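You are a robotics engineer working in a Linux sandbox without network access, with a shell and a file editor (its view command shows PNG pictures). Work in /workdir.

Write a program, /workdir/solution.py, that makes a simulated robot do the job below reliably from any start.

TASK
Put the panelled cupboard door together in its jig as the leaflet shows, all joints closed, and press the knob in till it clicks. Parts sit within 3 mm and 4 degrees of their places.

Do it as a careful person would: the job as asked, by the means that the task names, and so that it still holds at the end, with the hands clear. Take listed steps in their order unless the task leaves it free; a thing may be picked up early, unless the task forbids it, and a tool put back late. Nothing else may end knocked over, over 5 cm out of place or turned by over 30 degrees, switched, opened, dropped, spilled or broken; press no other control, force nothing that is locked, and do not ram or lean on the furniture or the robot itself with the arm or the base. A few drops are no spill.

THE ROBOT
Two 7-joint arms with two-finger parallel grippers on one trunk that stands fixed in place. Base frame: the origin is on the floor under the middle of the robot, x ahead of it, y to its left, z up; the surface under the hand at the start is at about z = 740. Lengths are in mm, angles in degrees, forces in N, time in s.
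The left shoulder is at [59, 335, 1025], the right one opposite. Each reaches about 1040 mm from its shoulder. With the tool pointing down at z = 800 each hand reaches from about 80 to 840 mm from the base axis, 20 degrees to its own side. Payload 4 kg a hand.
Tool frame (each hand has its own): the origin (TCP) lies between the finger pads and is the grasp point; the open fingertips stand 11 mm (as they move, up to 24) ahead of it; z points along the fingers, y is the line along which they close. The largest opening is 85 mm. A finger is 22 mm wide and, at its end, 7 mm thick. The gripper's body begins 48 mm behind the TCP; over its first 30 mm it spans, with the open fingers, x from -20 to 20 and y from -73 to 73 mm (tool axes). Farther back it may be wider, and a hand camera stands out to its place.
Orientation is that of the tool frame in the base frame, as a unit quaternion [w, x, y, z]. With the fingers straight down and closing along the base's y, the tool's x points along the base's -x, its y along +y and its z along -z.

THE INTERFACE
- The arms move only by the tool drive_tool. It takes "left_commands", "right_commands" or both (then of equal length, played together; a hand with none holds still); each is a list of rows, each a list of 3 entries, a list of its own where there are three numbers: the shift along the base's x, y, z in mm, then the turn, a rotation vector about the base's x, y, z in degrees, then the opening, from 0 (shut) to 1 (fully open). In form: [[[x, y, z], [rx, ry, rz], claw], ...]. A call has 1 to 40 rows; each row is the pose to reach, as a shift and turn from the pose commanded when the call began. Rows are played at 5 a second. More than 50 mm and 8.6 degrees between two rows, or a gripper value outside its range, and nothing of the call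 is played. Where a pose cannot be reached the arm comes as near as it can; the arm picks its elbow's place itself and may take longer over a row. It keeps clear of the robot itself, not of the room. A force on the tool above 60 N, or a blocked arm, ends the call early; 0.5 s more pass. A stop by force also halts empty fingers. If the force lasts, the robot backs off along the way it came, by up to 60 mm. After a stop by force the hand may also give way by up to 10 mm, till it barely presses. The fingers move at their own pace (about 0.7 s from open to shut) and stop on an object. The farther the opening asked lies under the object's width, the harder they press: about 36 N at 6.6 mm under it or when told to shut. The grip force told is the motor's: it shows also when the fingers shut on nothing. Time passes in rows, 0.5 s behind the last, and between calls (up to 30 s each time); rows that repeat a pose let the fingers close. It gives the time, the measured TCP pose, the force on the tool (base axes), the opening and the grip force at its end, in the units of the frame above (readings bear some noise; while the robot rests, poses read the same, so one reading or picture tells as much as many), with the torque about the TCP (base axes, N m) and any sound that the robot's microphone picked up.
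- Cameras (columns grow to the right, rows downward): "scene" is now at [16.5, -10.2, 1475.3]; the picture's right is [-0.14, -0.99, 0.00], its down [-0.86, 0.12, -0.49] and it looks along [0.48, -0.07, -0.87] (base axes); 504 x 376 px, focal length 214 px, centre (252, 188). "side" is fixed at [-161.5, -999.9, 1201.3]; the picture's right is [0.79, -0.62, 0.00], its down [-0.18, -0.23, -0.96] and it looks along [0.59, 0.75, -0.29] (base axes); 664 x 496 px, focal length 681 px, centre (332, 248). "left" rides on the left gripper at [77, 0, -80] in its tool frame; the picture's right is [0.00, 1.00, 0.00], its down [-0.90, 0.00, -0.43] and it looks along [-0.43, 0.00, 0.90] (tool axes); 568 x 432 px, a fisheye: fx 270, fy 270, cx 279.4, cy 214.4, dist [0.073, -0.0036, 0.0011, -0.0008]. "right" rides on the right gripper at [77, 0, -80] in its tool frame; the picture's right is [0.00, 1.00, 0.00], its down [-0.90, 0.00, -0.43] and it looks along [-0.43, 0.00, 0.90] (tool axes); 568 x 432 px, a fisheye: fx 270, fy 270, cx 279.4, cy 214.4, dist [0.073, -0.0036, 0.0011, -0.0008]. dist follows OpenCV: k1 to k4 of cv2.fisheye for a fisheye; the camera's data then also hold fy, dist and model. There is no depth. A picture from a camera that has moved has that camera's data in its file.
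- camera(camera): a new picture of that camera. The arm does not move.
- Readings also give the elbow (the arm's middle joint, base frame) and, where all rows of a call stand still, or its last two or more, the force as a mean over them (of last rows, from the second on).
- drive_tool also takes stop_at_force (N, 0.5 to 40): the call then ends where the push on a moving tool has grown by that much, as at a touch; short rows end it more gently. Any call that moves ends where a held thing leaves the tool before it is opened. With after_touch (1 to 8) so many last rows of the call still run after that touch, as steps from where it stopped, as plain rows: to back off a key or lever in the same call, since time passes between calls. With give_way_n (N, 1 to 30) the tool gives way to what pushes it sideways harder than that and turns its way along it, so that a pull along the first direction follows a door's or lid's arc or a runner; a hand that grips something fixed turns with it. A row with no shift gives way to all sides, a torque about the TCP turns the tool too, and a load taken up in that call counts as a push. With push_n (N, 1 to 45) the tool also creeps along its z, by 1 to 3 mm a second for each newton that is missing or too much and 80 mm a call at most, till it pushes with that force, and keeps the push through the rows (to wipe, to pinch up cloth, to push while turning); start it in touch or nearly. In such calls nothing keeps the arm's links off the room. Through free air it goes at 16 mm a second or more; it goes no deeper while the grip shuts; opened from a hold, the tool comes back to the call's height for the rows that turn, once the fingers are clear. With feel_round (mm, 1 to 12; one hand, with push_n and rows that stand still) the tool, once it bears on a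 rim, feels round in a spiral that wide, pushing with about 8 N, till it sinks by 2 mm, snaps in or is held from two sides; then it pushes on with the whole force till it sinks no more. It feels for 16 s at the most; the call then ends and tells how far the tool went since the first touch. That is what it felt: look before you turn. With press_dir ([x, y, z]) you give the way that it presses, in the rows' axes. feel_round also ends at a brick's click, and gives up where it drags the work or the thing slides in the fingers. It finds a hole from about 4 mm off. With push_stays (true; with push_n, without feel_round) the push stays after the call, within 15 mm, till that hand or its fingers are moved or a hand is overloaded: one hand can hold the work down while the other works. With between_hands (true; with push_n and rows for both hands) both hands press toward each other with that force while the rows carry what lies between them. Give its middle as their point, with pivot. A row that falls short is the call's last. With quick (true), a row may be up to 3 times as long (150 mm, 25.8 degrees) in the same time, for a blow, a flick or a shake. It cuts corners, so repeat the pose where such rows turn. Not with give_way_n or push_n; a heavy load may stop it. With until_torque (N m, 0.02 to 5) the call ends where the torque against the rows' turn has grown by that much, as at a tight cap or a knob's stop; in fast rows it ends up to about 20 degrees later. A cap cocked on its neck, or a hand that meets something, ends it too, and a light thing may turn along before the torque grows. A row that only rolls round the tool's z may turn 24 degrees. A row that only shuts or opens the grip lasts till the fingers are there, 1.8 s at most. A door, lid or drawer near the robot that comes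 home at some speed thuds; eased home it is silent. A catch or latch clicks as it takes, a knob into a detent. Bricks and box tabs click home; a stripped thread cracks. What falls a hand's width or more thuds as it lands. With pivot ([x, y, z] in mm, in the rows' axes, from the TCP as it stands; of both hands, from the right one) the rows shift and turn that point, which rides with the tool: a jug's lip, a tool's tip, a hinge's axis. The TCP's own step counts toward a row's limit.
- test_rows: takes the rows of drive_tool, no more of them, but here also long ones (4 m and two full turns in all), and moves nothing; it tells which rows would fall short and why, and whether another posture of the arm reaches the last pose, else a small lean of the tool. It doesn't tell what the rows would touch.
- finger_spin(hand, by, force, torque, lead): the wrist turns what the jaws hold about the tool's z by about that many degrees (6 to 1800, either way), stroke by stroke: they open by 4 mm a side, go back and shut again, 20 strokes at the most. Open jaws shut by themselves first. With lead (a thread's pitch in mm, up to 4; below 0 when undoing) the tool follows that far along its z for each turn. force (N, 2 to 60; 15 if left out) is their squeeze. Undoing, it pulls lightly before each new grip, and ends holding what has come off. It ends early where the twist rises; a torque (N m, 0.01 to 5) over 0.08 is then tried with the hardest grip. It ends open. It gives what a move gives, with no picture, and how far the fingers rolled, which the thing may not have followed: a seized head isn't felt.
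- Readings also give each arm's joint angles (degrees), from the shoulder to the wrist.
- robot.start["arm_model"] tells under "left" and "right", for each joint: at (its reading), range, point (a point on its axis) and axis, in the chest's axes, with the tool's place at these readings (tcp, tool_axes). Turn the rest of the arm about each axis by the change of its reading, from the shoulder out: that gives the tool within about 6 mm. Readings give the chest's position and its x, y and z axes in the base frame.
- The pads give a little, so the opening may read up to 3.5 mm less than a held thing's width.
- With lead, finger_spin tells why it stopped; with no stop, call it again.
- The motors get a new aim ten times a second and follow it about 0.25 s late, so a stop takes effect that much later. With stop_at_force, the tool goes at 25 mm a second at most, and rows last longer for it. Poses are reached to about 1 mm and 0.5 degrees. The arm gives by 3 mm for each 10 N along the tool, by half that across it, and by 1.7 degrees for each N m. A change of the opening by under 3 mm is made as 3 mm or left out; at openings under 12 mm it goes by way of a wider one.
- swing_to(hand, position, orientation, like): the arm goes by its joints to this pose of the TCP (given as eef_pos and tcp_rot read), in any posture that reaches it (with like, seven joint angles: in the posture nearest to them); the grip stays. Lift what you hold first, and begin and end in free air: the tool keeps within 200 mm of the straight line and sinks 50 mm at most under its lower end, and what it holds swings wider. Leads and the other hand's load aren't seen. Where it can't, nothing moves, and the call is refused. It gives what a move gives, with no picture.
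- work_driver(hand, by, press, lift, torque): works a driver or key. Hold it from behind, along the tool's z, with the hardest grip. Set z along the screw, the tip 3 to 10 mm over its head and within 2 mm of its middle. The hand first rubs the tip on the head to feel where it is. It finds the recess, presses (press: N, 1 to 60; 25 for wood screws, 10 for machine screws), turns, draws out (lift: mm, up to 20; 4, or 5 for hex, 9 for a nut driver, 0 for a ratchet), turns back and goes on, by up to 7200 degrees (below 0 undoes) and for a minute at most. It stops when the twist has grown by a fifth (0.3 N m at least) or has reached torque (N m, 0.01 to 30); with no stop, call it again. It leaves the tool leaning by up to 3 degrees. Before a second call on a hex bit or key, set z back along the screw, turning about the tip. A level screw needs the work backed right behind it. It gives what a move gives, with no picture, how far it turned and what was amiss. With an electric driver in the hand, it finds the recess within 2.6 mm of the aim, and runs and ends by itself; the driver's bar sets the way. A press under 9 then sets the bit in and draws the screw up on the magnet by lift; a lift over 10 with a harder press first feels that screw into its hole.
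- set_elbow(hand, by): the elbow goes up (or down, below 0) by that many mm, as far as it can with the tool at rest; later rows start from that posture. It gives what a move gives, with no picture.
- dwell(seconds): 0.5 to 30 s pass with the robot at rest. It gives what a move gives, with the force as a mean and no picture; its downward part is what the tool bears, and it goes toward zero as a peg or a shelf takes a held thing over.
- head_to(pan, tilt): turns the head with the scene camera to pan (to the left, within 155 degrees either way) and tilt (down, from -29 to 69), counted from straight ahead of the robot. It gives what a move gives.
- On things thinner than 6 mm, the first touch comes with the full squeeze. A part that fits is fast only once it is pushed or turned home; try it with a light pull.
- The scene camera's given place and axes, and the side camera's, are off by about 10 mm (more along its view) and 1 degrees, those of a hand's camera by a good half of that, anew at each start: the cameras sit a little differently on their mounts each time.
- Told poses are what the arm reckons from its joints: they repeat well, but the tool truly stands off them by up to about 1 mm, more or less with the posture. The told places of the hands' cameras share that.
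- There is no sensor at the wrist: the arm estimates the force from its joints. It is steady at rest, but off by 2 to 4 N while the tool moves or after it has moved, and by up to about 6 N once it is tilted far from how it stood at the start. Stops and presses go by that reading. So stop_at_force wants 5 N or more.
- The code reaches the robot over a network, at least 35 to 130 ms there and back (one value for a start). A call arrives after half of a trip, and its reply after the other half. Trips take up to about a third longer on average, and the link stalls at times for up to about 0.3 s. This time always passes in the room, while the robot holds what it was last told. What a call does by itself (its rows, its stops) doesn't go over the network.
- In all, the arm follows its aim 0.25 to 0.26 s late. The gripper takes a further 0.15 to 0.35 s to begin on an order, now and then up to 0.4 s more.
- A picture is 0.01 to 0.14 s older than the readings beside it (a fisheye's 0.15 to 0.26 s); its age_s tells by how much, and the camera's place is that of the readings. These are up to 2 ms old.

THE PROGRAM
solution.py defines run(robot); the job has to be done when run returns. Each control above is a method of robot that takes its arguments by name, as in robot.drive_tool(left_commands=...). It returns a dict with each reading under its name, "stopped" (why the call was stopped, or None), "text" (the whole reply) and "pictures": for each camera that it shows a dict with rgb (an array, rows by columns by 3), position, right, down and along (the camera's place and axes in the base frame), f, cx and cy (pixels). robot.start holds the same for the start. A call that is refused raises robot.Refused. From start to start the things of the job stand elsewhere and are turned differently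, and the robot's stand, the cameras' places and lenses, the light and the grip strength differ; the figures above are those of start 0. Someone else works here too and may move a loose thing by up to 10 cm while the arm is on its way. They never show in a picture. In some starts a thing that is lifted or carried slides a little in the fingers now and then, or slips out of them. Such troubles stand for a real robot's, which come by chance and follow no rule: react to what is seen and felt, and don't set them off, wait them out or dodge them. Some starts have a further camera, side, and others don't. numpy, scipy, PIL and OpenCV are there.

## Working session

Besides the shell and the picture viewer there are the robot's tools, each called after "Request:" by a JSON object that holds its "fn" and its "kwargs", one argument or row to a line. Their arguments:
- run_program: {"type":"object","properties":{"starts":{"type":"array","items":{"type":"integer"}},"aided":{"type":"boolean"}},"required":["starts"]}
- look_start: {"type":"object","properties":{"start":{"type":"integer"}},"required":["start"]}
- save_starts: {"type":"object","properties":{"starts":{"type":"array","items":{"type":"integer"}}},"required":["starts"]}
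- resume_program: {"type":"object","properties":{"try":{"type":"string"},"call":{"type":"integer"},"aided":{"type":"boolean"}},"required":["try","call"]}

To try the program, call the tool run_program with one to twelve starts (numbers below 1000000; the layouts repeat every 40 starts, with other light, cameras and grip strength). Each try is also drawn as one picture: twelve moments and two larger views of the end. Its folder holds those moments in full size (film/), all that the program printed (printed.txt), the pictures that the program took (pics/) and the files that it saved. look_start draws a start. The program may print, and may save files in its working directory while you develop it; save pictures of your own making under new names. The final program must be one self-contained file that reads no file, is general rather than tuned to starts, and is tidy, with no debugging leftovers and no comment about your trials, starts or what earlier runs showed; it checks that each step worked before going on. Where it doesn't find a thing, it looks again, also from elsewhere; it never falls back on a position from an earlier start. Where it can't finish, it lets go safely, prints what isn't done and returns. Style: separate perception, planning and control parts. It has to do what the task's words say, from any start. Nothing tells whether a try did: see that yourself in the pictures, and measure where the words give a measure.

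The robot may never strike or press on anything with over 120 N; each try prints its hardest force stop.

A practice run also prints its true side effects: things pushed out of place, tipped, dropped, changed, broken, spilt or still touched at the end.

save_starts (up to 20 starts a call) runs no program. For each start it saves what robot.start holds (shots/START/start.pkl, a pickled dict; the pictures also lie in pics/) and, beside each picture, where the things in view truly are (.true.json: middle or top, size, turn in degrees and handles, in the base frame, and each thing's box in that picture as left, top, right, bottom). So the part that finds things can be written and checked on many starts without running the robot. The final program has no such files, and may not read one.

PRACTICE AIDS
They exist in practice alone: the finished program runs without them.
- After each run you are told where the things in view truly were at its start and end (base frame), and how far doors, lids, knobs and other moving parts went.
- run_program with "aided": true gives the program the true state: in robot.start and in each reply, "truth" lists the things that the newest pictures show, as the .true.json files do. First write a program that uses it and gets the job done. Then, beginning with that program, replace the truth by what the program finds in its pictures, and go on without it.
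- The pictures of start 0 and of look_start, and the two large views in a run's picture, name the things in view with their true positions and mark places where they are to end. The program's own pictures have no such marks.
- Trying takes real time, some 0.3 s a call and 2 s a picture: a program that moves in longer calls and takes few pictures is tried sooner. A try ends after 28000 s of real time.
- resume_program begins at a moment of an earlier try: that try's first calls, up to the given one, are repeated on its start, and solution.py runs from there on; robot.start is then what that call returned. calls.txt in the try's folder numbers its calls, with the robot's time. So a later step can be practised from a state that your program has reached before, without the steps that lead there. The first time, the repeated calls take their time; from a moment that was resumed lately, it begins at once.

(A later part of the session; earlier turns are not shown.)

```bash
cd /workdir; sed -n 1,380p src/p5_job.py
```

```text
# =============================================================================
# The job
# =============================================================================

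FAMILIES = ("stile", "rail", "panel", "knob")


class Scout:
    """Looks round with the hand cameras and keeps the scene true to the bench."""

    HEIGHTS = {"stile": 60, "rail": 60, "panel": 130}  # how high a fallen part may stand

    def __init__(self, rig, scene, pilot):
        self.rig, self.scene, self.pilot = rig, scene, pilot
        self.lost, self.searched, self.fixtures, self.recent, self.struck = [], [], [], [], []
        self.up_to_date = False

    def tour(self, poses_of):
        views = []
        for hand in sorted(self.rig.hands.values(), key=lambda hand: -distance(hand.T, home(hand.side))[0]):
            if hand.free:
                self.pilot.park(hand.other)
                self.pilot.set_gap(hand, FULL_GAP)
                views += [hand.look() for T in poses_of(hand.side) if self.pilot.try_travel(hand, T)]
        return views

    def get_bearings(self):
        """Find the jig, calibrate the cameras on it, then find the furniture."""
        scene, lenses = self.scene, [hand.lens for hand in self.rig.hands.values()]
        scene.unseen = [obstacle("unseen", shift(Z * BENCH), (200, 1200), span(900), (0, 150))]
        views = []
        for move in (0 * X, 70 * X, -70 * X):
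            views += self.tour(lambda side: [shift(move) @ T for T in survey_poses(side)])
            for lens in lenses:
                balance(lens, [view for view in views if view.lens is lens])
            jig = find_jig(views)
            if jig:
                scene.unseen = [obstacle("unseen", jig.T, (-400, 400), span(900), (0, 50)),
                                obstacle("unseen", jig.T, (-60, 400), (-400, -180), (0, 135))]
                close = self.tour(lambda side: calibration_poses(side, jig))
                if calibrate(close + nearest_views(views, jig, [], 4), jig, lenses) > 0.7:
                    scene.jig, self.recent = jig, views + close
                    return find_furniture(self.recent, scene)
        raise Trouble("the jig was not found")

    def lacking(self, family):
        """How many parts of a family are neither in the door nor known on the bench."""
        known = self.scene.loose + list(self.scene.door.values())
        return sum(slot.kind.endswith(family) for slot in SLOTS.values()) - sum(b.kind.endswith(family) for b in known)

    def lose(self, part):
        if part in self.scene.loose:
            self.scene.loose.remove(part)
            self.lost.insert(0, part)
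        self.keep_high()

    def keep_high(self):
        """While a part is lacking, the hands keep as high over the whole bench as it may stand."""
        heights = [height for family, height in self.HEIGHTS.items() if self.lacking(family)]
        bench = [obstacle("unseen", self.scene.jig.T, (-BRINK, 400), span(900), (0, max(heights)))] if heights else []
        self.scene.unseen = bench + (self.struck if self.lacking("rail") else [])

    def take_stock(self):
        """Find every loose part, with more and more views while any is lacking."""
        scene = self.scene
        views, self.recent, self.searched = self.recent or self.tour(survey_poses), [], []
        for part in [part for part in scene.loose if not self.still_there(views, part)]:
            self.lose(part)
        self.check_rails(views)
        self.find_parts(views)
        self.find_in_slots()
        self.find_strays(views)
        for x, y, azimuth in ((130, -290, -50), (120, 0, 0), (60, 330, 30), (-170, -300, -30), (-150, 0, 0), (-150, 380, 30)):
            if any(self.lacking(family) for family in FAMILIES):
                for turned_by in (-45, 45):
                    views += self.pilot.view_of(apply(scene.jig.T, (x, y, 10)), bearing(azimuth + turned_by, 62), 270)
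                self.find_parts(views)
        self.find_strays(views)
        self.lost = [part for part in self.lost if self.lacking(part.family)]
        self.fixtures = self.fixtures or scene.clutter
        tallest = max([body.shape.boxes[0, 1, 2] for body in scene.unseen] + [0])
        scene.unseen = [obstacle("unseen", body.T, *np.transpose(body.shape.boxes[0])[:2], (0, tallest))
                        for body in self.newcomers() if tallest]
        self.identify(views)
        self.up_to_date = True

    def still_there(self, views, part):
        twin, others = part.at(part.T), self.scene.things(part)
        locate(views, twin, others, looseness(part), reach=0)
        return presence(views, twin, others) > PRESENT[part.family] and distance(twin.T, part.T)[0] < 4

    def check_rails(self, views):
        """A falling part may have struck a rail that stands free; one that has left its seat counts as lost."""
        scene, self.struck = self.scene, []
        for name in [name for name in STAGES[1] if name in scene.door and "top stile" not in scene.door]:
            rail = scene.door.pop(name)
            twin = rail.at(scene.jig.T @ SLOTS[name].T)
            locate(views, twin, scene.things(), (0.7, 0.7, 0.3, 0.5, 0.5, 0.7), reach=0)
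            if presence(views, twin, scene.things()) > 0.5:
                scene.door[name] = rail
            else:
                self.lost.insert(0, rail)
                self.struck.append(obstacle("unseen", shift(rail.position), span(30), span(100), span(75)))
        self.keep_high()

    def find_parts(self, views):
        scene = self.scene
        for place in racked_panels(scene.rack)[::-1] if scene.rack else []:
            if self.lacking("panel") and all(np.linalg.norm(body.position - place.position) > 45 for body in scene.loose):
                panel = find_racked(views, place, scene.things())
                scene.loose += [panel] if panel else []
        tall = [body for body in scene.things() if body.kind in ("panel", "shelf") or body in scene.door.values()]
        level = Slice(views, BENCH + 16, tall)
        wood = level.oak * unexplained(scene, 3)
        for family in ("stile", "rail"):
            if self.lacking(family):
                scene.loose += find_bars(views, wood, family, self.lacking(family), scene.things())
        scene.clutter = find_clutter(level, scene)
        self.keep_high()
        for place in knob_places(level, unexplained(scene, 3))[:3]:
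            if self.lacking("knob") and self.unsearched("blot", place, 20):
                close = [view for azimuth in (-50, 50) for view in self.pilot.view_of(place, bearing(azimuth, 58), 165)]
                knob = likeliest(close or views, knob_guesses(place), scene.things())
                scene.loose += [knob] if knob else []
        scene.clutter = find_clutter(level, scene)

    def find_in_slots(self):
        """A part that was lost right before its slot may have stayed in it."""
        scene = self.scene
        for part, slot in itertools.product(self.lost, SLOTS.values()):
            goal = scene.jig.T @ slot.T
            move = goal[:3, 3] - part.position
            guess = part.at(shift(slot.way * (move @ slot.way)) @ part.T)
            if part.kind == slot.kind and slot.name not in scene.door and self.lacking(part.family) and engaged(guess, slot, scene.jig):
                near = [view for azimuth in (-55, 55) for view in self.pilot.view_of(guess.position, bearing(azimuth, 30), 230)]
                locate(near, guess, scene.things(), np.r_[1 + 3 * np.abs(slot.way), 1, 1, 1])
                if presence(near, guess, scene.things()) > PRESENT[part.family]:
                    scene.loose.append(guess)

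    def newcomers(self):
        """The clutter that was not there at first; before that is known, all of it."""
        return [body for body in self.scene.clutter if all(outside(body.position + Z, old) > 0 for old in self.fixtures)]

    def unsearched(self, what, place, apart):
        """Tells, once only, that this place has not been searched for this."""
        new = all(what != other or np.linalg.norm((place - there)[:2]) > apart for other, there in self.searched)
        self.searched += [(what, place)] * new
        return new

    def find_strays(self, views):
        """Look closely for lacking parts where they were last known, and wherever something new lies."""
        scene = self.scene
        for family in FAMILIES:
            for body in [part for part in self.lost if part.family == family] + self.newcomers()[:4]:
                place = np.r_[body.position[:2], BENCH + 25]
                if self.lacking(family) and self.unsearched(family, place, 50):
                    for azimuth, elevation in ((0, 45), (-75, 42), (-150, 70), (150, 70), (75, 42)):
                        views += self.pilot.view_of(place, bearing(azimuth, elevation), 170 + SHAPES[family].radius / 2)
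                    part = find_stray(views, family, place, scene.things(), self.fixtures)
                    if part:
                        scene.loose.append(part)
                        scene.clutter = find_clutter(Slice(views, BENCH + 16, scene.things()), scene)
                        self.keep_high()

    def identify(self, views):
        """Look at the edges of unknown stiles and rails till their grooves tell what they are."""
        scene = self.scene
        bars = [body for body in scene.loose if body.kind in ("stile", "rail")]
        signs = {bar: {side: groove_sign(views, bar, side, scene.things()) for side in (1, -1)} for bar in bars}
        edges = sorted(itertools.product(bars, (1, -1)), key=lambda edge: self.awkwardness(*edge))
        for bar, side in edges + edges:
            self.name_bars(views, signs)
            normal = side * bar.T[:3, 1]
            if bar.kind in ("stile", "rail") and not signs[bar][side] and normal[2] > -0.5:
                points = edge_face(bar, side, (-5, 0, 5))[::3].reshape(-1, 3) + 0.5 * normal
                near = self.pilot.view_of(points, normal + 0.7 * Z, 185, cone=48)
                if near:
                    self.check_place(bar, near)
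                    views = near + views
                    locate(views, bar, scene.things(), looseness(bar), reach=0)
                    signs[bar][side] = groove_sign(views, bar, side, scene.things())
        self.name_bars(views, signs)

    @staticmethod
    def awkwardness(bar, side):
        normal = side * bar.T[:3, 1]
        return np.linalg.norm((bar.position + 200 * normal - (350, 0, 0))[:2]) - 400 * normal[2]

    def name_bars(self, views, signs):
        """Give each bar whose edges are known well enough its kind, with its y toward its groove."""
        scene = self.scene
        for bar, sign in list(signs.items()) * 2:
            if bar.kind == "rail" and (sum(sign.values()) == 2 or not self.lacking("end rail")):
                kind = "middle rail"
            elif bar.kind == "rail" and sign[1] != sign[-1] and (-1 in sign.values() or not self.lacking("middle rail")):
                kind = "end rail"
            elif bar.kind == "stile" and sign[1] != sign[-1]:
                kind = "plain stile"
            else:
                continue
            T = bar.T @ turn(Z, 180 * (sign[1] < sign[-1]))
            if bar.kind == "stile":
                ways = [(hole_sign(views, bar.at(T @ way), scene.things(bar)), T @ way) for way in HALF_TURNS[::2]]
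                seen, drilled = max(ways, key=lambda way: way[0])
                if self.lacking("drilled stile") and (seen > 0 or not self.lacking("plain stile")):
                    kind, T = "drilled stile", drilled
                elif not self.lacking("plain stile"):
                    continue
            bar.kind, bar.shape, bar.T = kind, SHAPES[kind], T

    def check_place(self, part, views, leeway=8.0):
        """See that a loose part lies where it is thought to, and mend its pose where one view can."""
        before, racked = part.T, looseness(part) is RACKED
        match = locate(views, part, self.scene.things(), looseness(part), reach=0 if racked else 16)
        found = match > (0.3 if racked else 0.5 if part.kind == "panel" else SURE) and distance(before, part.T)[0] < leeway
        if not found or part.kind == "panel" and looseness(part) is not FLAT:
            part.T = before
        if not found:
            raise Astray(part, f"the {part.kind} is not where it should be")

    def measure_load(self, hand, views, roughly=True):
        """Fit the held part, and the door with it, to the views; the part may have slid between the pads."""
        part, things = hand.load, self.scene.things()
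        spread = np.array((4, 0.6, 4, 0.4, 3, 0.4) if roughly else (0.7, 0.5, 0.7, 0.3, 0.5, 0.3))
        sliding = np.array((1, 0.1, 1, 0.1, 1, 0.1))
        if part.kind == "knob":
            spread, sliding = spread + (0, 0, 0, 2, 5 if roughly else 2, 2), 1.0
        elif hand.grip.width == FIELD_WIDTH:
            spread, sliding = spread + (0, 0, 0, 1, 0, 0), np.array((1, 0.1, 0.3, 1, 1, 0.1))
        free, others = Free(part, spread, hand.T), door_play(self.scene)
        if roughly:
            refit(views, free, others, things, sliding)
        else:
            fit(views, [free] + others, things)
        register(views, free, others, things)
        if free.match < 0.35:
            part.T = hand.T @ hand.held
            raise Trouble(f"the {part.kind} cannot be made out in the hand")
        hand.held = inv(hand.T) @ part.T

    def looks_home(self, views, part, slot):
        """Whether the views show the part at its seat."""
        others = door_play(self.scene)
        part.T = goal = self.scene.jig.T @ slot.T
        spread = np.array((0.6, 0.6, 0.6, 0.3, 0.4, 0.4))
        free = Free(part, spread + 3 * np.r_[np.abs(slot.way), 0, 0, 0])
        refit(views, free, others, self.scene.things())
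        register(views, free, others, self.scene.things())
        shortfall = ((apply(goal, part.shape.skin) - apply(part.T, part.shape.skin)) @ slot.way).max()
        part.T = goal
        return free.match > (0.6 if part.kind.endswith(("stile", "rail")) else 0.42) and shortfall < 1.8


class Porter:
    """Takes parts up, passes them from hand to hand and lays them down."""

    def __init__(self, rig, scene, pilot, scout):
        self.rig, self.scene, self.pilot, self.scout = rig, scene, pilot, scout

    def reach_for(self, part, ways):
        """Bring a hand over the part for the first of these (pick, tool pose to carry it to) that it gets to."""
        earlier = len(part.setbacks)
        for (pick, later), setbacks in [(way, setbacks_at(part, way[0].side, way[0].tool(part))) for way in ways]:
            hand, tool = self.rig.hands[pick.side], pick.tool(part)
            if setbacks_at(part, hand.side, tool) == setbacks and len(part.setbacks) < earlier + 4:
                part.setbacks.append((hand.side, tool))
                above = pick.above(part)
                self.pilot.set_gap(hand, pick.opening)
                if self.pilot.reach(hand, within_reach(hand.side, shift(30 * Z) @ above), [above, tool], later):
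                    return pick
        raise Trouble(f"no hand gets to the {part.kind}")

    def take(self, part, ways):
        """Grip a part in one of these ways and lift it; gives the pick."""
        pick = self.reach_for(part, ways)
        hand = self.rig.hands[pick.side]
        self.scout.check_place(part, [hand.look()])
        tool, lift, above = pick.tool(part), pick.lift(part), pick.above(part)
        hand.go(above)
        arrived = hand.ease_to(tool)
        if arrived and pick.grip.width == FIELD_WIDTH:
            hand.feel(hand.aim @ shift(12 * Z), 6)
        if not (arrived and hand.shut(pick.grip.width)):
            hand.open(pick.opening)
            hand.go(above)
            raise Trouble(f"the fingers did not get hold of the {part.kind}")
        lying, part.T = part.T, part.T @ pick.stance
        hand.carry(part, pick.grip)
        height = hand.aim[2, 3]
        if hand.feel(shift(0.35 * lift) @ hand.aim, 12) or hand.T[2, 3] < height + 0.2 * lift[2]:
            hand.let_go()
            part.T = lying
            raise Trouble(f"the {part.kind} is stuck")
        hand.go(above)
        part.setbacks = []
        return pick

    def lay_down(self, hand, goal):
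        part, tool = hand.load, hand.tool_for(goal)
        self.pilot.travel(hand, shift(30 * Z) @ tool, [tool])
        for _ in range(2):
            if not hand.feel(shift(-Z) @ tool, 6) or distance(hand.T, tool)[0] < 6:
                break
        hand.let_go()
        part.T = goal
        self.scout.check_place(part, [hand.look()], 18)

    def shove(self, part, ways):
        """Push a part that cannot be gripped to where it has more room."""
        hand, tool, legs, from_above = self.pilot.approach(ways, 1.0, lambda T: T @ shift(-Z * RETREAT))
        part.setbacks.append((hand.side, tool))
        self.scout.check_place(part, [hand.look()])
        if hand.ease_to(tool, 8):
            if from_above:
                hand.feel(shift(-10 * Z) @ tool, 6)
                hand.play([shift(-2 * Z) @ hand.aim])
            for leg in legs:
                hand.ease_to(shift(leg) @ hand.aim, 12 if from_above else 7)
            hand.go_by(9 * Z if from_above else -3 * unit(legs[-1]))
        hand.back_off()
        self.scout.up_to_date = False

    def free_hands(self):
        """Lay down whatever the hands hold, and open them."""
        for hand in self.rig.hands.values():
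            if hand.load:
                holding = [Pick(hand.side, Grip(inv(hand.held), hand.grip.width, 0), np.eye(4), 0, 0)]
                for _, _, goal in shifts_for(hand.load, holding, self.scene, lambda moved: 0.0)[:3]:
                    with suppress(Trouble):
                        self.lay_down(hand, goal)
                    if not hand.load:
                        break
            if hand.load:
                hand.feel(shift(Z * (BENCH - hand.T[2, 3])) @ hand.aim, 8)
                hand.let_go()
            if not hand.free:
                hand.open(hand.gap + 20)

    def hand_over(self, giver, plan):
        taker, part = giver.other, plan.part
        self.pilot.travel(giver, giver.tool_for(plan.meeting))
        self.scout.measure_load(giver, [giver.look()])
        self.pilot.set_gap(taker, plan.grip.width + 22)
        tool = part.T @ plan.grip.T
        self.pilot.travel(taker, tool @ shift(-Z * RETREAT), [tool])
        self.scout.measure_load(giver, [giver.look(), taker.look()])
        tool = part.T @ plan.grip.T
        taker.go(tool @ shift(-Z * 40))
        if not taker.ease_to(tool) or not taker.shut(plan.grip.width):
            taker.open(plan.grip.width + 22)
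            taker.go(tool @ shift(-Z * RETREAT))
            raise Trouble(f"the {part.kind} could not be passed over")
        taker.carry(part, plan.grip)
        giver.open(giver.grip.width + 22)
        giver.back_off()
        return taker


class Fitter:
    """Puts the part that a hand holds into its slot."""

    NUDGES = ((0, 0), (0, 0), (1, 0), (-1, 0), (0, 1), (0, -1), (0, 0))

    def __init__(self, hand, plan, scene, pilot, scout):
        self.hand, self.helper, self.slot, self.plan = hand, hand.other, plan.slot, plan
        self.scene, self.pilot, self.scout = scene, pilot, scout

    def aim(self, short, nudge=(0, 0)):
        """The tool pose that holds the part so far short of its seat, and a little to one side."""
        goal = seat(self.slot, self.scene.jig, self.scene.door) @ self.plan.symmetry
        aside = np.insert(np.array(nudge, float), np.abs(self.slot.way).argmax(), 0)
        return self.hand.tool_for(shift(aside - self.slot.way * short) @ goal)

    def short_of_seat(self):
        return (self.aim(0)[:3, 3] - self.hand.T[:3, 3]) @ self.slot.way

    def joint(self):
        """Points about the place where the part enters its joint; of a stile, about the end nearer the other hand."""
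```

```bash
cd /workdir; sed -n 380,713p src/p5_job.py
```

```text
        """Points about the place where the part enters its joint; of a stile, about the end nearer the other hand."""
        slot = self.slot
        points = apply(shift(-slot.way * slot.travel) @ self.scene.jig.T @ slot.T, SHAPES[slot.kind].skin)
        front = points[points @ slot.way > (points @ slot.way).max() - 1]
        if slot.kind.endswith("stile"):
            front = front[self.helper.side * (front[:, 1] - self.scene.jig.position[1]) > 60] + 14 * Z
        return front[::len(front) // 12 + 1] - 2 * slot.way - 11 * X * (slot.kind != "knob")

    def watch_from(self, azimuth, elevation, away=165, cone=35):
        """A view of the joint by the other hand, which keeps out of this one's way."""
        ahead = [self.hand.gripper(T) for T in (self.aim(0), self.aim(0) @ shift(-Z * RETREAT))]
        return self.pilot.view_of(self.joint(), bearing(azimuth * self.helper.side, elevation), away, [self.helper], cone, ahead)

    def watch(self):
        return self.watch_from(28, 28, 185) if self.slot.kind.endswith("stile") else self.watch_from(55, 28)

    def bring(self):
        """Hold the part a little before its joint, and see how it lies in the fingers."""
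        hand, travel = self.hand, self.slot.travel
        further = [self.aim(travel), self.aim(0)]
        if not self.pilot.reach(hand, within_reach(hand.side, self.aim(travel + 24)), further):
            self.pilot.travel(hand, self.aim(travel + HOVER + 6), further)
        self.scout.measure_load(hand, [hand.look()] + self.watch())

    def line_up(self, roughly=False):
        """Correct the part's place just before its joint by what both cameras show; gives their last views."""
        for _ in range(3):
            self.hand.go(self.aim(self.slot.travel + HOVER))
            views = [self.hand.look(), self.helper.look()]
            self.scout.measure_load(self.hand, views, roughly)
            length, angle = distance(self.hand.T, self.aim(self.slot.travel + HOVER))
            if length < 1.8 and angle < 0.9:
                break
            roughly = False
        return views

    def slide_in(self, nudge):
        """Lower the part by feel; tells whether it has gone home."""
        self.hand.go(self.aim(self.slot.travel + 3, nudge), within=0.5)
        self.hand.feel(self.aim(-6, nudge), 8)
        if self.short_of_seat() < self.slot.travel - 8:
            self.hand.feel(self.aim(-9, nudge), 18)
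        return self.short_of_seat() < 3.0

    def insert(self):
        """Put the part in; where it lands on a rim, draw it back, look again and try a little to the side."""
        for number, nudge in enumerate(self.NUDGES):
            self.line_up(roughly=number > 0)
            if self.slide_in(nudge):
                return
            self.hand.go_by(self.slot.way * (self.short_of_seat() - self.slot.travel - HOVER))
        raise Trouble(f"the {self.slot.name} does not go in")

    def fit_part(self):
        """Bring the part, put it in and let go."""
        self.bring()
        self.insert()
        self.hand.let_go()


class KnobFitter(Fitter):
    """Puts the knob's pin into its hole and presses it home, while the other hand holds the stile against it."""

    SPAN = THICKNESS + 16

    def watch(self):
        return self.watch_from(75, 12)

    def brace(self):
        """Take hold of the top stile beside the hole; gives the helper's pose there."""
        helper, stile = self.helper, self.scene.door["top stile"]
        ways = braces(stile, helper.side, self.aim(-2), Boxes(self.scene.obstacles(stile)))
        for _ in range(3):
            _, tool = self.pilot.approach(ways, self.SPAN, lambda T: T @ shift(-Z * RETREAT))
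            if helper.ease_to(tool) and helper.shut(THICKNESS):
                return tool
            self.unbrace(tool)
            ways = [way for way in ways if distance(way[2], tool)[0] > 25]
        raise Trouble("the top stile cannot be held")

    def unbrace(self, tool):
        self.helper.open(self.SPAN)
        self.helper.go(tool @ shift(-Z * RETREAT))

    def probe(self, nudge):
        """Push the pin on lightly, step by step; tells whether it has found the hole."""
        hand, helper, way, travel = self.hand, self.helper, self.slot.way, self.slot.travel
        hand.go(self.aim(travel + 3, nudge), within=0.3)
        self.pilot.rig.rest()
        stand, force = helper.T, helper.force
        for depth in np.arange(2.0, 16, 2.0):
            stopped = hand.play([self.aim(travel - depth, nudge)] * 3)
            if self.short_of_seat() + step_between(stand, helper.T)[0] @ way < travel - 6:
                return True
            if stopped or (helper.force - force) @ way > 6.5:
                break
        return False

    def has_entered(self):
        """Whether the cameras show the pin well in its hole."""
        views = [self.hand.look(), self.helper.look()]
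        with suppress(Trouble):
            self.scout.measure_load(self.hand, views)
            length, angle = distance(self.hand.T, self.aim(0))
            return length < self.slot.travel - 5 and angle < 6
        return False

    def insert(self):
        """A pin that misses the hole turns the knob in the fingers, so each new try begins with a new look."""
        hand, way = self.hand, self.slot.way
        for number, nudge in enumerate(self.NUDGES):
            if number:
                self.bring()
            views = self.line_up()
            self.scout.measure_load(hand, views + self.watch_from(60, 68, 150, 25), roughly=False)
            tool, before = self.brace(), hand.aim
            entered = self.probe(nudge) and (hand.press_till_click(way, self.short_of_seat() + 6) or self.has_entered())
            if not entered:
                hand.go(before)
            self.unbrace(tool)
            if entered:
                return
        raise Trouble("the knob does not go in")


class Closer:
    """Closes the joints: sees that a part is home in its slot, and presses it there where it is not."""

    def __init__(self, rig, scene, pilot, scout):
        self.rig, self.scene, self.pilot, self.scout = rig, scene, pilot, scout

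    def close(self, part, slot, views):
        """Count the part to the door once it is home."""
        if slot.kind == "knob":
            part.T = seat(slot, self.scene.jig, self.scene.door)
            if not self.rig.clicks or not (views and self.scout.looks_home(views, part, slot)):
                self.clamp()
        elif not (views and self.scout.looks_home(views, part, slot)):
            self.push(part, slot)
        self.scene.loose.remove(part)
        self.scene.door[slot.name] = part

    def inspect(self):
        """Look the finished door over from both sides; a top stile that has risen is pressed down again."""
        corners = [(apply(self.scene.jig.T, (-10, 110 * side, 160)), bearing(30 * side, 25)) for side in (LEFT, RIGHT)]
        views = [view for point, toward in corners for view in self.pilot.view_of(point, toward, 200)]
        stile = self.scene.door.pop("top stile")
        self.scene.loose.append(stile)
        self.close(stile, SLOTS["top stile"], views)

    def push(self, part, slot):
        """Press on the part with the fingertips, which also feel how high it stands."""
        scene, rise = self.scene, (slot.travel + 12) * Z
        part.T = scene.jig.T @ slot.T
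        fixed, heights = Boxes(scene.obstacles(part)), []
        for point in press_points(slot, scene.jig):
            hand, tool = self.pilot.approach(pokes(point, scene.jig, rise[2], fixed), 1.0, lambda T: shift(rise) @ T)
            for force in (10, 20):
                hand.feel(shift(-9 * Z) @ tool, force)
            heights.append(hand.T[2, 3] - tool[2, 3])
            hand.go(shift(rise) @ tool)
        if not -4 < min(heights[-2:]) <= max(heights[-2:]) < 2.5:
            raise Trouble(f"the {slot.name} does not sit in its place")

    def clamp(self):
        """Squeeze the knob home against the back of its stile, so that the door bears no load."""
        ways, gap = clamps(self.scene.door["top stile"], Boxes(self.scene.obstacles())), CLAMP_WIDTH + 18
        hand, tool = self.pilot.approach(ways, gap, lambda T: T @ shift(-Z * RETREAT))
        home = False
        if hand.ease_to(tool):
            for _ in range(3):
                clicks = self.rig.clicks
                spanned = hand.shut(CLAMP_WIDTH)
                home = spanned and (self.rig.clicks > clicks or hand.gap < CLAMP_WIDTH + 0.7)
                hand.open(gap)
                if home or not spanned:
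                    break
        hand.go(tool @ shift(-Z * RETREAT))
        if not home:
            raise Trouble("the knob has not clicked home")


class Joiner:
    """Puts the door together, stage by stage."""

    ATTEMPTS = 7
    EASY, HARD = 5.0, 12.0

    def __init__(self, robot):
        self.rig, self.scene = Rig(robot), Scene()
        self.pilot = Pilot(self.rig, self.scene)
        self.scout = Scout(self.rig, self.scene, self.pilot)
        self.porter = Porter(self.rig, self.scene, self.pilot, self.scout)
        self.closer = Closer(self.rig, self.scene, self.pilot, self.scout)
        self.shifted, self.shoved = [], []

    def work(self):
        self.scout.get_bearings()
        failures = Counter()
        while self.open_slots():
            try:
                if not self.scout.up_to_date:
                    self.porter.free_hands()
                    self.scout.take_stock()
                self.advance()
            except Trouble as trouble:
                stage = tuple(self.stage())
                failures[stage] += 0.5 if isinstance(trouble, Astray) else 1
                if failures[stage] >= self.ATTEMPTS:
                    raise
                print(f"Looking again, since {trouble}.")
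                self.scout.up_to_date = False
                if isinstance(trouble, Astray):
                    self.scout.lose(trouble.part)
        self.closer.inspect()

    def open_slots(self, names=tuple(SLOTS)):
        return [SLOTS[name] for name in names if name not in self.scene.door]

    def stage(self):
        return next(stage for stage in STAGES if self.open_slots(stage))

    def built_before(self, slot):
        """The parts, not yet there, that will stand in the jig when this slot's turn comes."""
        earlier = itertools.takewhile(lambda stage: slot.name not in stage, STAGES)
        return [Body(s.kind, self.scene.jig.T @ s.T) for stage in earlier for s in self.open_slots(stage)]

    def plans(self, part, slot, T=None, passing=False):
        """Plans for a part and a slot; with T, as they would be if the part lay there."""
        fixed = Boxes(self.scene.obstacles(part) + self.built_before(slot))
        return plans_for(part if T is None else part.at(T), slot, self.scene.jig.T @ slot.T, fixed, passing)

    def advance(self):
        """Do the next thing that the stage needs; a panel that has fallen against the door comes first."""
        scene, slots = self.scene, self.open_slots(self.stage())
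        needed = [part for part in scene.loose if slots[0].kind.endswith(part.family)]
        for part, slot in itertools.product(needed, slots):
            if part.kind == slot.kind and engaged(part, slot, scene.jig):
                return self.closer.close(part, slot, [])
        if self.stage() is STAGES[1] and self.fetch_from_behind():
            return
        fallen = [part for part in needed if part.kind == "panel" and looseness(part) is not RACKED
                  and clearance(part.T, part_boxes(part), Boxes([scene.jig]), 60)[0] < 60]
        if not (self.serve(fallen, slots) or self.serve(needed, slots)):
            raise Trouble(f"no {slots[0].kind} can be {'taken' if needed else 'found'}")

    def serve(self, parts, slots):
        """Seat one of the parts, or first move it or its neighbour somewhere handier; tells whether there was a way."""
        plans = {(part, slot): self.plans(part, slot) for slot in slots for part in parts if part.kind == slot.kind}
        costs = {pair: min([plan.cost for plan in plans[pair]] + [self.HARD]) for pair in plans}
        chosen = best_pairs(costs)
        for part, slot in chosen:
            if costs[part, slot] < self.EASY + 2 * self.shifted.count(part):
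                return self.install(plans[part, slot])
            if part.kind != "panel" and self.lay_elsewhere(part, [slot], costs[part, slot] - 1.5):
                return True
        if any(self.install(self.plans(part, slot, passing=True)) for part, slot in chosen):
            return True
        neighbours = [other for other in self.scene.loose for part in parts
                      if other.family != part.family and clearance(part.T, part_boxes(part), Boxes([other]))[0] < 22]
        return any(self.lay_elsewhere(part, []) for part in parts + neighbours) or any(map(self.shove, parts))

    def fetch_from_behind(self):
        """Move a part that the growing door would shut in; tells whether one was moved."""
        for part in self.scene.loose:
            slots = [slot for slot in self.open_slots() if slot.kind.endswith(part.kind)]
            if part.kind != "panel" and part not in self.shifted and slots:
                door = self.built_before(SLOTS["right panel"] if part.kind.endswith("rail") else slots[0])
                options = picks(part, Boxes(self.scene.obstacles(part) + door))
                behind = part.kind == "knob" and part.position[0] > self.scene.jig.position[0] - 90
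                if (behind or not options or options[0].cost > 3) and self.lay_elsewhere(part, slots):
                    return True
                if (behind or not options) and self.shove(part):
                    return True
        return False

    def shove(self, part):
        """Push a part aside, unless that has been tried often enough; tells whether it was pushed."""
        ways = shoves(part, self.scene) if self.shoved.count(part.family) < 5 else []
        if ways:
            self.shoved.append(part.family)
            self.porter.shove(part, ways)
        return bool(ways)

    def lay_elsewhere(self, part, slots, bound=np.inf):
        """Lay a part where one of the slots costs less than the bound; tells whether a way was found."""
        def onward(T):
            fitting = [slot for slot in slots if slot.kind == part.kind]
            return min([plan.cost for slot in fitting for plan in self.plans(part, slot, T)[:1]] + [self.HARD])

        options = picks(part, Boxes(self.scene.obstacles(part))) if self.shifted.count(part) < 3 else []
        ways = shifts_for(part, options, self.scene, onward, bound) if options else []
        if not ways:
            return False
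        self.shifted.append(part)
        pick = self.porter.take(part, [(pick, goal @ pick.grip.T) for _, pick, goal in ways])
        self.porter.lay_down(self.rig.hands[pick.side], next(goal for _, p, goal in ways if p is pick))
        self.scout.identify([])
        return True

    def install(self, plans):
        """Seat a part by the first of these plans that a hand can begin; tells whether there were any."""
        if not plans:
            return False
        pick = self.porter.take(plans[0].part, [(plan.pick, plan.delivery(self.scene.jig)) for plan in plans])
        plan = next(plan for plan in plans if plan.pick is pick)
        hand = self.rig.hands[pick.side]
        if plan.meeting is not None:
            hand = self.porter.hand_over(hand, plan)
        fitter = KnobFitter if plan.slot.kind == "knob" else Fitter
        fitter(hand, plan, self.scene, self.pilot, self.scout).fit_part()
        self.closer.close(plan.part, plan.slot, [hand.look(), hand.other.look()])
        return True

    def leave(self):
        try:
            self.porter.free_hands()
        finally:
            for hand in self.rig.hands.values():
                self.pilot.park(hand)


def run(robot):
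    joiner = Joiner(robot)
    try:
        joiner.work()
    except Trouble as trouble:
        print(f"Giving up, since {trouble}.")
    try:
        joiner.leave()
    except Trouble as trouble:
        print(f"The hands could not be cleared, since {trouble}.")
    undone = [slot.name for slot in joiner.open_slots()]
    print("Not done: " + ", ".join(undone) + "." if undone else "The door is together and its knob is in.")
```

```bash
cd /workdir; cat src/p4_control.py
```

```text
# =============================================================================
# Control
# =============================================================================

class Refusal(Trouble):
    """The robot would not make a move."""


class Astray(Trouble):
    """A part is not where it was thought to be."""

    def __init__(self, part, message):
        super().__init__(message)
        self.part = part


class Slip(Astray):
    """A part has left the fingers."""


class Rig:
    """The robot's two hands and their latest readings."""

    def __init__(self, robot):
        self.robot = robot
        self.hands = {side: Hand(self, side) for side in (LEFT, RIGHT)}
        self.at_rest, self.clicks = False, 0
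        self.read(robot.start)
        chest = pose(np.transpose(robot.start["chest axes"]), robot.start["chest position"])
        for hand in self.hands.values():
            hand.chain, hand.aim = Chain(robot.start["arm_model"][hand.name], chest, hand.T), hand.T

    def read(self, reply):
        for hand in self.hands.values():
            hand.read(reply)

    def call(self, control, **arguments):
        try:
            reply = getattr(self.robot, control)(**arguments)
        except self.robot.Refused as refusal:
            raise Refusal(f"{control} was refused: {refusal}") from refusal
        if "left_eef_pos" in reply:
            self.read(reply)
            self.at_rest = control == "dwell"
            self.clicks += any(sound in str(reply.get("heard")) for sound in ("click", "snap"))
        return reply

    def rest(self):
        if not self.at_rest:
            self.call("dwell", seconds=0.5)
        self.check_loads()

    def check_loads(self, stopped=None):
        """Raise Slip if a hand has lost its part; where a stop says so, the fingers first get the time to shut."""
        if "left the tool" in str(stopped):
            self.call("dwell", seconds=2.0)
        for hand in self.hands.values():
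            if hand.load and hand.gap < 2:
                part, hand.load = hand.load, None
                raise Slip(part, f"the {part.kind} slipped out of the {hand.name} hand")


def limb(start, end, radius):
    return obstacle("hand", frame(X + 0.01 * Y, end - start, start), span(radius), span(radius),
                    (-radius / 2, np.linalg.norm(end - start) + radius / 2))


class Hand:
    """One arm with its gripper and camera, and the part that it holds.

    T is the tool's pose as read, aim the pose last asked of it, held the load's pose in the tool.
    """

    def __init__(self, rig, side):
        self.rig, self.side, self.name = rig, side, "left" if side == LEFT else "right"
        self.lens, self.claw = Lens(), 1.0
        self.chain = self.aim = self.load = self.grip = self.held = None

    @property
    def other(self):
        return self.rig.hands[-self.side]

    @property
    def free(self):
        return self.claw > 0

    def read(self, reply):
        w, x, y, z = reply[self.name + "_tcp_rot"]
        self.T = pose(Rotation.from_quat([x, y, z, w]).as_matrix(), reply[self.name + "_eef_pos"])
        self.gap = min(reply[self.name + "_finger_gap"], FULL_GAP)
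        self.force = np.array(reply[self.name + "_contact_force"], float)
        self.joints = np.array(reply[self.name + "_joint angles"], float)
        self.elbow = np.array(reply[self.name + "_elbow"], float)
        if self.load:
            self.load.T = self.T @ self.held

    def gripper(self, T, own_view=False):
        return Body("hand", T, hand_shape(round(self.gap), own_view))

    def bodies(self, own_view=False):
        return [self.gripper(self.T, own_view), limb(wrists(self.T), self.elbow, 46),
                limb(self.elbow, shoulder(self.side), 48)]

    def boxes(self):
        """The gripper and its load, in the tool's frame."""
        return Boxes([self.gripper(np.eye(4))] + ([self.load.at(self.held)] if self.load else []))

    def tool_for(self, T):
        """The tool pose that puts the held part at T."""
        return T @ inv(self.held)

    def look(self):
        self.rig.rest()
        picture = self.rig.call("camera", camera=self.name)["pictures"][self.name]
        return View(picture, self.lens, self.bodies(own_view=True) + self.other.bodies())

    # ---- Moves ----

    def rows(self, poses):
        steps = [step_between(self.aim, T) for T in poses]
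        return {self.name + "_commands": [[move.tolist(), spin.tolist(), self.claw] for move, spin in steps]}

    def reaches(self, poses):
        return "fall short" not in self.rig.call("test_rows", **self.rows(poses))["text"]

    def move(self, goal, control, **arguments):
        """Call a control that takes this hand to a goal; tells why it stopped early, if it did."""
        stopped = self.rig.call(control, **arguments)["stopped"]
        if stopped and "stop_at_force" in arguments:
            way = step_between(self.aim, goal)[0]
            share = step_between(self.aim, self.T)[0] @ way / (way @ way + 1e-9)
            self.aim = between(self.aim, goal, [share])[0]
        else:
            self.aim = self.T if stopped or distance(self.T, goal)[0] > 15 else goal
        self.rig.check_loads(stopped)
        return stopped

    def play(self, poses, **options):
        return self.move(poses[-1], "drive_tool", **self.rows(poses), **options)

    def check_arrival(self, stopped, goal, slack=8.0):
        length, angle = distance(self.T, goal)
        if stopped or length > slack or angle > slack / 2:
            raise Trouble(f"the {self.name} hand did not get through ({stopped or 'it fell short'})")

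    def go(self, goal, within=2.5, slack=8.0):
        """Go straight through free air, and once take up what the arm then misses the goal by."""
        stopped = self.play(along_path([self.aim, goal], 25, 5))
        if not stopped and within < distance(self.T, goal)[0] < 12 and np.linalg.norm(self.force) < 12:
            self.aim = self.T
            stopped = self.play(along_path([self.aim, goal], 25, 5))
        self.check_arrival(stopped, goal, slack)

    def go_by(self, vector):
        self.go(shift(vector) @ self.aim)

    def back_off(self):
        self.go_by(-RETREAT * self.aim[:3, 2])

    def swing(self, goal, posture):
        """Go to a pose by the joints; tells whether the robot would."""
        x, y, z, w = Rotation.from_matrix(goal[:3, :3]).as_quat().tolist()
        try:
            stopped = self.move(goal, "swing_to", hand=self.name, position=goal[:3, 3].tolist(),
                                orientation=[w, x, y, z], like=posture.tolist())
        except Refusal:
            return False
        self.check_arrival(stopped, goal)
        return True

    def feel(self, goal, force=8.0):
        """Go straight toward a pose till the push has grown by this force; tells whether it has."""
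        rows = along_path([self.aim, goal], 4.0, 2.0)
        return any(self.play(piece, stop_at_force=force) for piece in np.array_split(rows, -(-len(rows) // 40)))

    def ease_to(self, goal, force=10.0):
        """Go to a pose by feel; tells whether the way was free.  The force is coarse, so one stop is not believed."""
        return any(not self.feel(goal, force) or distance(self.T, goal)[0] < 3 for _ in range(2))

    def press_till_click(self, way, room, most=26.0):
        """Push on step by step, while the other hand holds its place against it, up to this force or room.

        Tells whether it has clicked.
        """
        holder, clicks = self.other, self.rig.clicks
        stand, start, force, aim = holder.T, self.T, self.force, holder.aim
        for _ in range(24):
            strayed, yielded = step_between(start, self.T)[0], step_between(stand, holder.T)[0]
            if self.rig.clicks > clicks or (force - self.force) @ way > most or (strayed - yielded) @ way > room:
                break
            goal = shift(1.5 * way - 0.7 * (strayed - way * (strayed @ way))) @ self.aim
            if self.with_other(goal, shift(np.clip(-yielded, -3, 3)) @ holder.aim):
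                break
        self.with_other(self.T, aim)
        return self.rig.clicks > clicks

    def with_other(self, goal, others_goal):
        """Make a short step with both hands at once."""
        stopped = self.rig.call("drive_tool", **self.rows([goal] * 3), **self.other.rows([others_goal] * 3))["stopped"]
        self.aim, self.other.aim = (self.T, self.other.T) if stopped else (goal, others_goal)
        self.rig.check_loads(stopped)
        return stopped

    # ---- Fingers ----

    def open(self, gap):
        self.load = None
        if not (self.free and abs(gap - self.gap) < 3):
            self.claw = float(min(gap, FULL_GAP) / FULL_GAP)
            self.play([self.aim] * 4)

    def shut(self, width):
        """Shut the fingers, and follow a thing that stands fast; tells whether they stopped on something this wide."""
        before, self.claw = self.T, 0.0
        self.play([self.aim] * 5)
        drawn = step_between(before, self.T)[0] @ self.T[:3, 1]
        if abs(drawn) > 0.6:
            self.play([shift(drawn * self.T[:3, 1]) @ self.aim])
        return -4.0 < self.gap - width < 2.5

    def let_go(self):
        self.open(release_gap(self.grip))
        self.back_off()

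    def carry(self, part, grip):
        """From now on the part rides with this hand, centred and squared up by the pads."""
        held = inv(self.T) @ part.T @ grip.T
        squared = frame(np.cross(Y, held[:3, 2]), held[:3, 2] * (1, 0, 1), held[:3, 3] * (1, 0, 1))
        self.load, self.grip, self.held = part, grip, squared @ inv(grip.T)
        part.T = self.T @ self.held


class Pilot:
    """Takes the hands through free air, clear of the scene and of each other."""

    def __init__(self, rig, scene):
        self.rig, self.scene, self.random = rig, scene, np.random.default_rng(0)

    def round_about(self, hand):
        return Boxes(self.scene.obstacles(hand.load) + hand.other.bodies() + TRUNK)

    def step_out(self, hand):
        out = way_out(hand.side, hand.aim, hand.boxes(), self.round_about(hand))
        if out is not hand.aim and hand.reaches([out]):
            hand.go(out, slack=40)

    def set_gap(self, hand, gap):
        """Change an empty hand's opening, out in free air."""
        if abs(gap - hand.gap) >= 3:
            self.step_out(hand)
        hand.open(gap)

    def try_travel(self, hand, goal, then=(), later=None, persist=False):
        """Go to the goal, if there is a clear way, in a posture that reaches the further poses and suits a later one."""
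        carried, fixed, laden = hand.boxes(), self.round_about(hand), hand.load is not None
        if clearance(goal, carried, fixed)[0] < 1:
            return False
        if hand.other.free and clearance(along_path([goal, goal, *then], 25, 15), carried, Boxes(hand.other.bodies())).min() < 20:
            return False
        gate = way_out(hand.side, goal, carried, fixed)
        choices = best_postures(hand.side, [gate, goal, *then], hand.joints, laden, later)
        airway = Airway(hand.chain, carried, fixed, laden, self.random)
        choices = [q for q in choices if airway.clear(q[None], lambda tools: -20)[0]][:4]
        if choices:
            self.step_out(hand)
        brinks = [self.scene.jig.position[0] - BRINK + 70, None] if laden else [None]
        attempts = [(posture, brink, 12) for brink in brinks for posture in choices]
        for posture, brink, rounds in attempts + [(posture, None, 150) for posture in choices[:2 * persist]]:
            stops = airway.find(hand.joints, posture, brink, rounds)
            if stops and self.fly(hand, airway, stops, gate) and (gate is goal and not then or hand.reaches([goal, *then])):
                if gate is not goal:
                    hand.go(goal)
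                return True
        return False

    def fly(self, hand, airway, stops, goal, halvings=2):
        """Swing through the postures to the goal; a swing that is too wide, or refused with a load, is halved."""
        for a, b in zip(stops, stops[1:]):
            T = goal if b is stops[-1] else hand.chain.forward(b[None])[0][0]
            if airway.too_wide(a, b):
                arrived = self.fly(hand, airway, [a, halfway(a, b), b], T, halvings)
            else:
                arrived = hand.swing(T, b) or airway.laden and halvings and self.fly(
                    hand, airway, [a, halfway(a, b), b], T, halvings - 1)
            if not arrived:
                return False
        return True

    def reach(self, hand, goal, then=(), later=None):
        """As try_travel; failing that, with the other hand out of the way, and an empty one by way of home."""
        if self.try_travel(hand, goal, then, later):
            return True
        if hand.other.free:
            self.park(hand.other)
        return (self.try_travel(hand, goal, then, later, persist=True)
                or not hand.load and self.park(hand) and self.try_travel(hand, goal, then, later))

    def travel(self, hand, goal, then=()):
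        if not self.reach(hand, goal, then):
            raise Trouble(f"the {hand.name} hand finds no way to {goal[:3, 3].round()}")

    def approach(self, ways, gap, start_of):
        """Bring a free hand to the start of the first of these (cost, side, tool pose, ...) ways that it gets to."""
        tried = []
        for _, side, tool, *rest in ways:
            if len(tried) < 5 and all(side != other or distance(tool, T)[1] > 22 for other, T in tried):
                tried.append((side, tool))
                hand = self.rig.hands[side]
                self.set_gap(hand, gap)
                if self.reach(hand, start_of(tool), [tool]):
                    return hand, tool, *rest
        raise Trouble("no hand gets to its place")

    def park(self, hand):
        return distance(hand.T, home(hand.side))[0] < 20 or self.try_travel(hand, home(hand.side), persist=True)

    def view_of(self, points, toward, away, hands=None, cone=40, reserved=()):
        """A list with one view of the points from about this direction and distance; empty if none is had.

        Whichever free hand is best placed takes it; it stays clear of the reserved bodies.
        """
        posts = []
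        for hand in [hand for hand in hands or self.rig.hands.values() if hand.free]:
            busy = [] if hand.other.free else hand.other.bodies()
            fixed = Boxes(self.scene.obstacles() + busy + list(reserved) + TRUNK)
            posts += [(cost, hand.side, T) for cost, T in viewpoints(
                hand.side, hand.T, points, toward, away, self.scene.things() + busy[:1], fixed, cone)]
        for _, side, T in sorted(posts, key=lambda post: post[0])[:6]:
            hand = self.rig.hands[side]
            self.set_gap(hand, FULL_GAP)
            if self.try_travel(hand, T) or hand.other.free and self.park(hand.other) and self.try_travel(hand, T):
                return [hand.look()]
        return []
```

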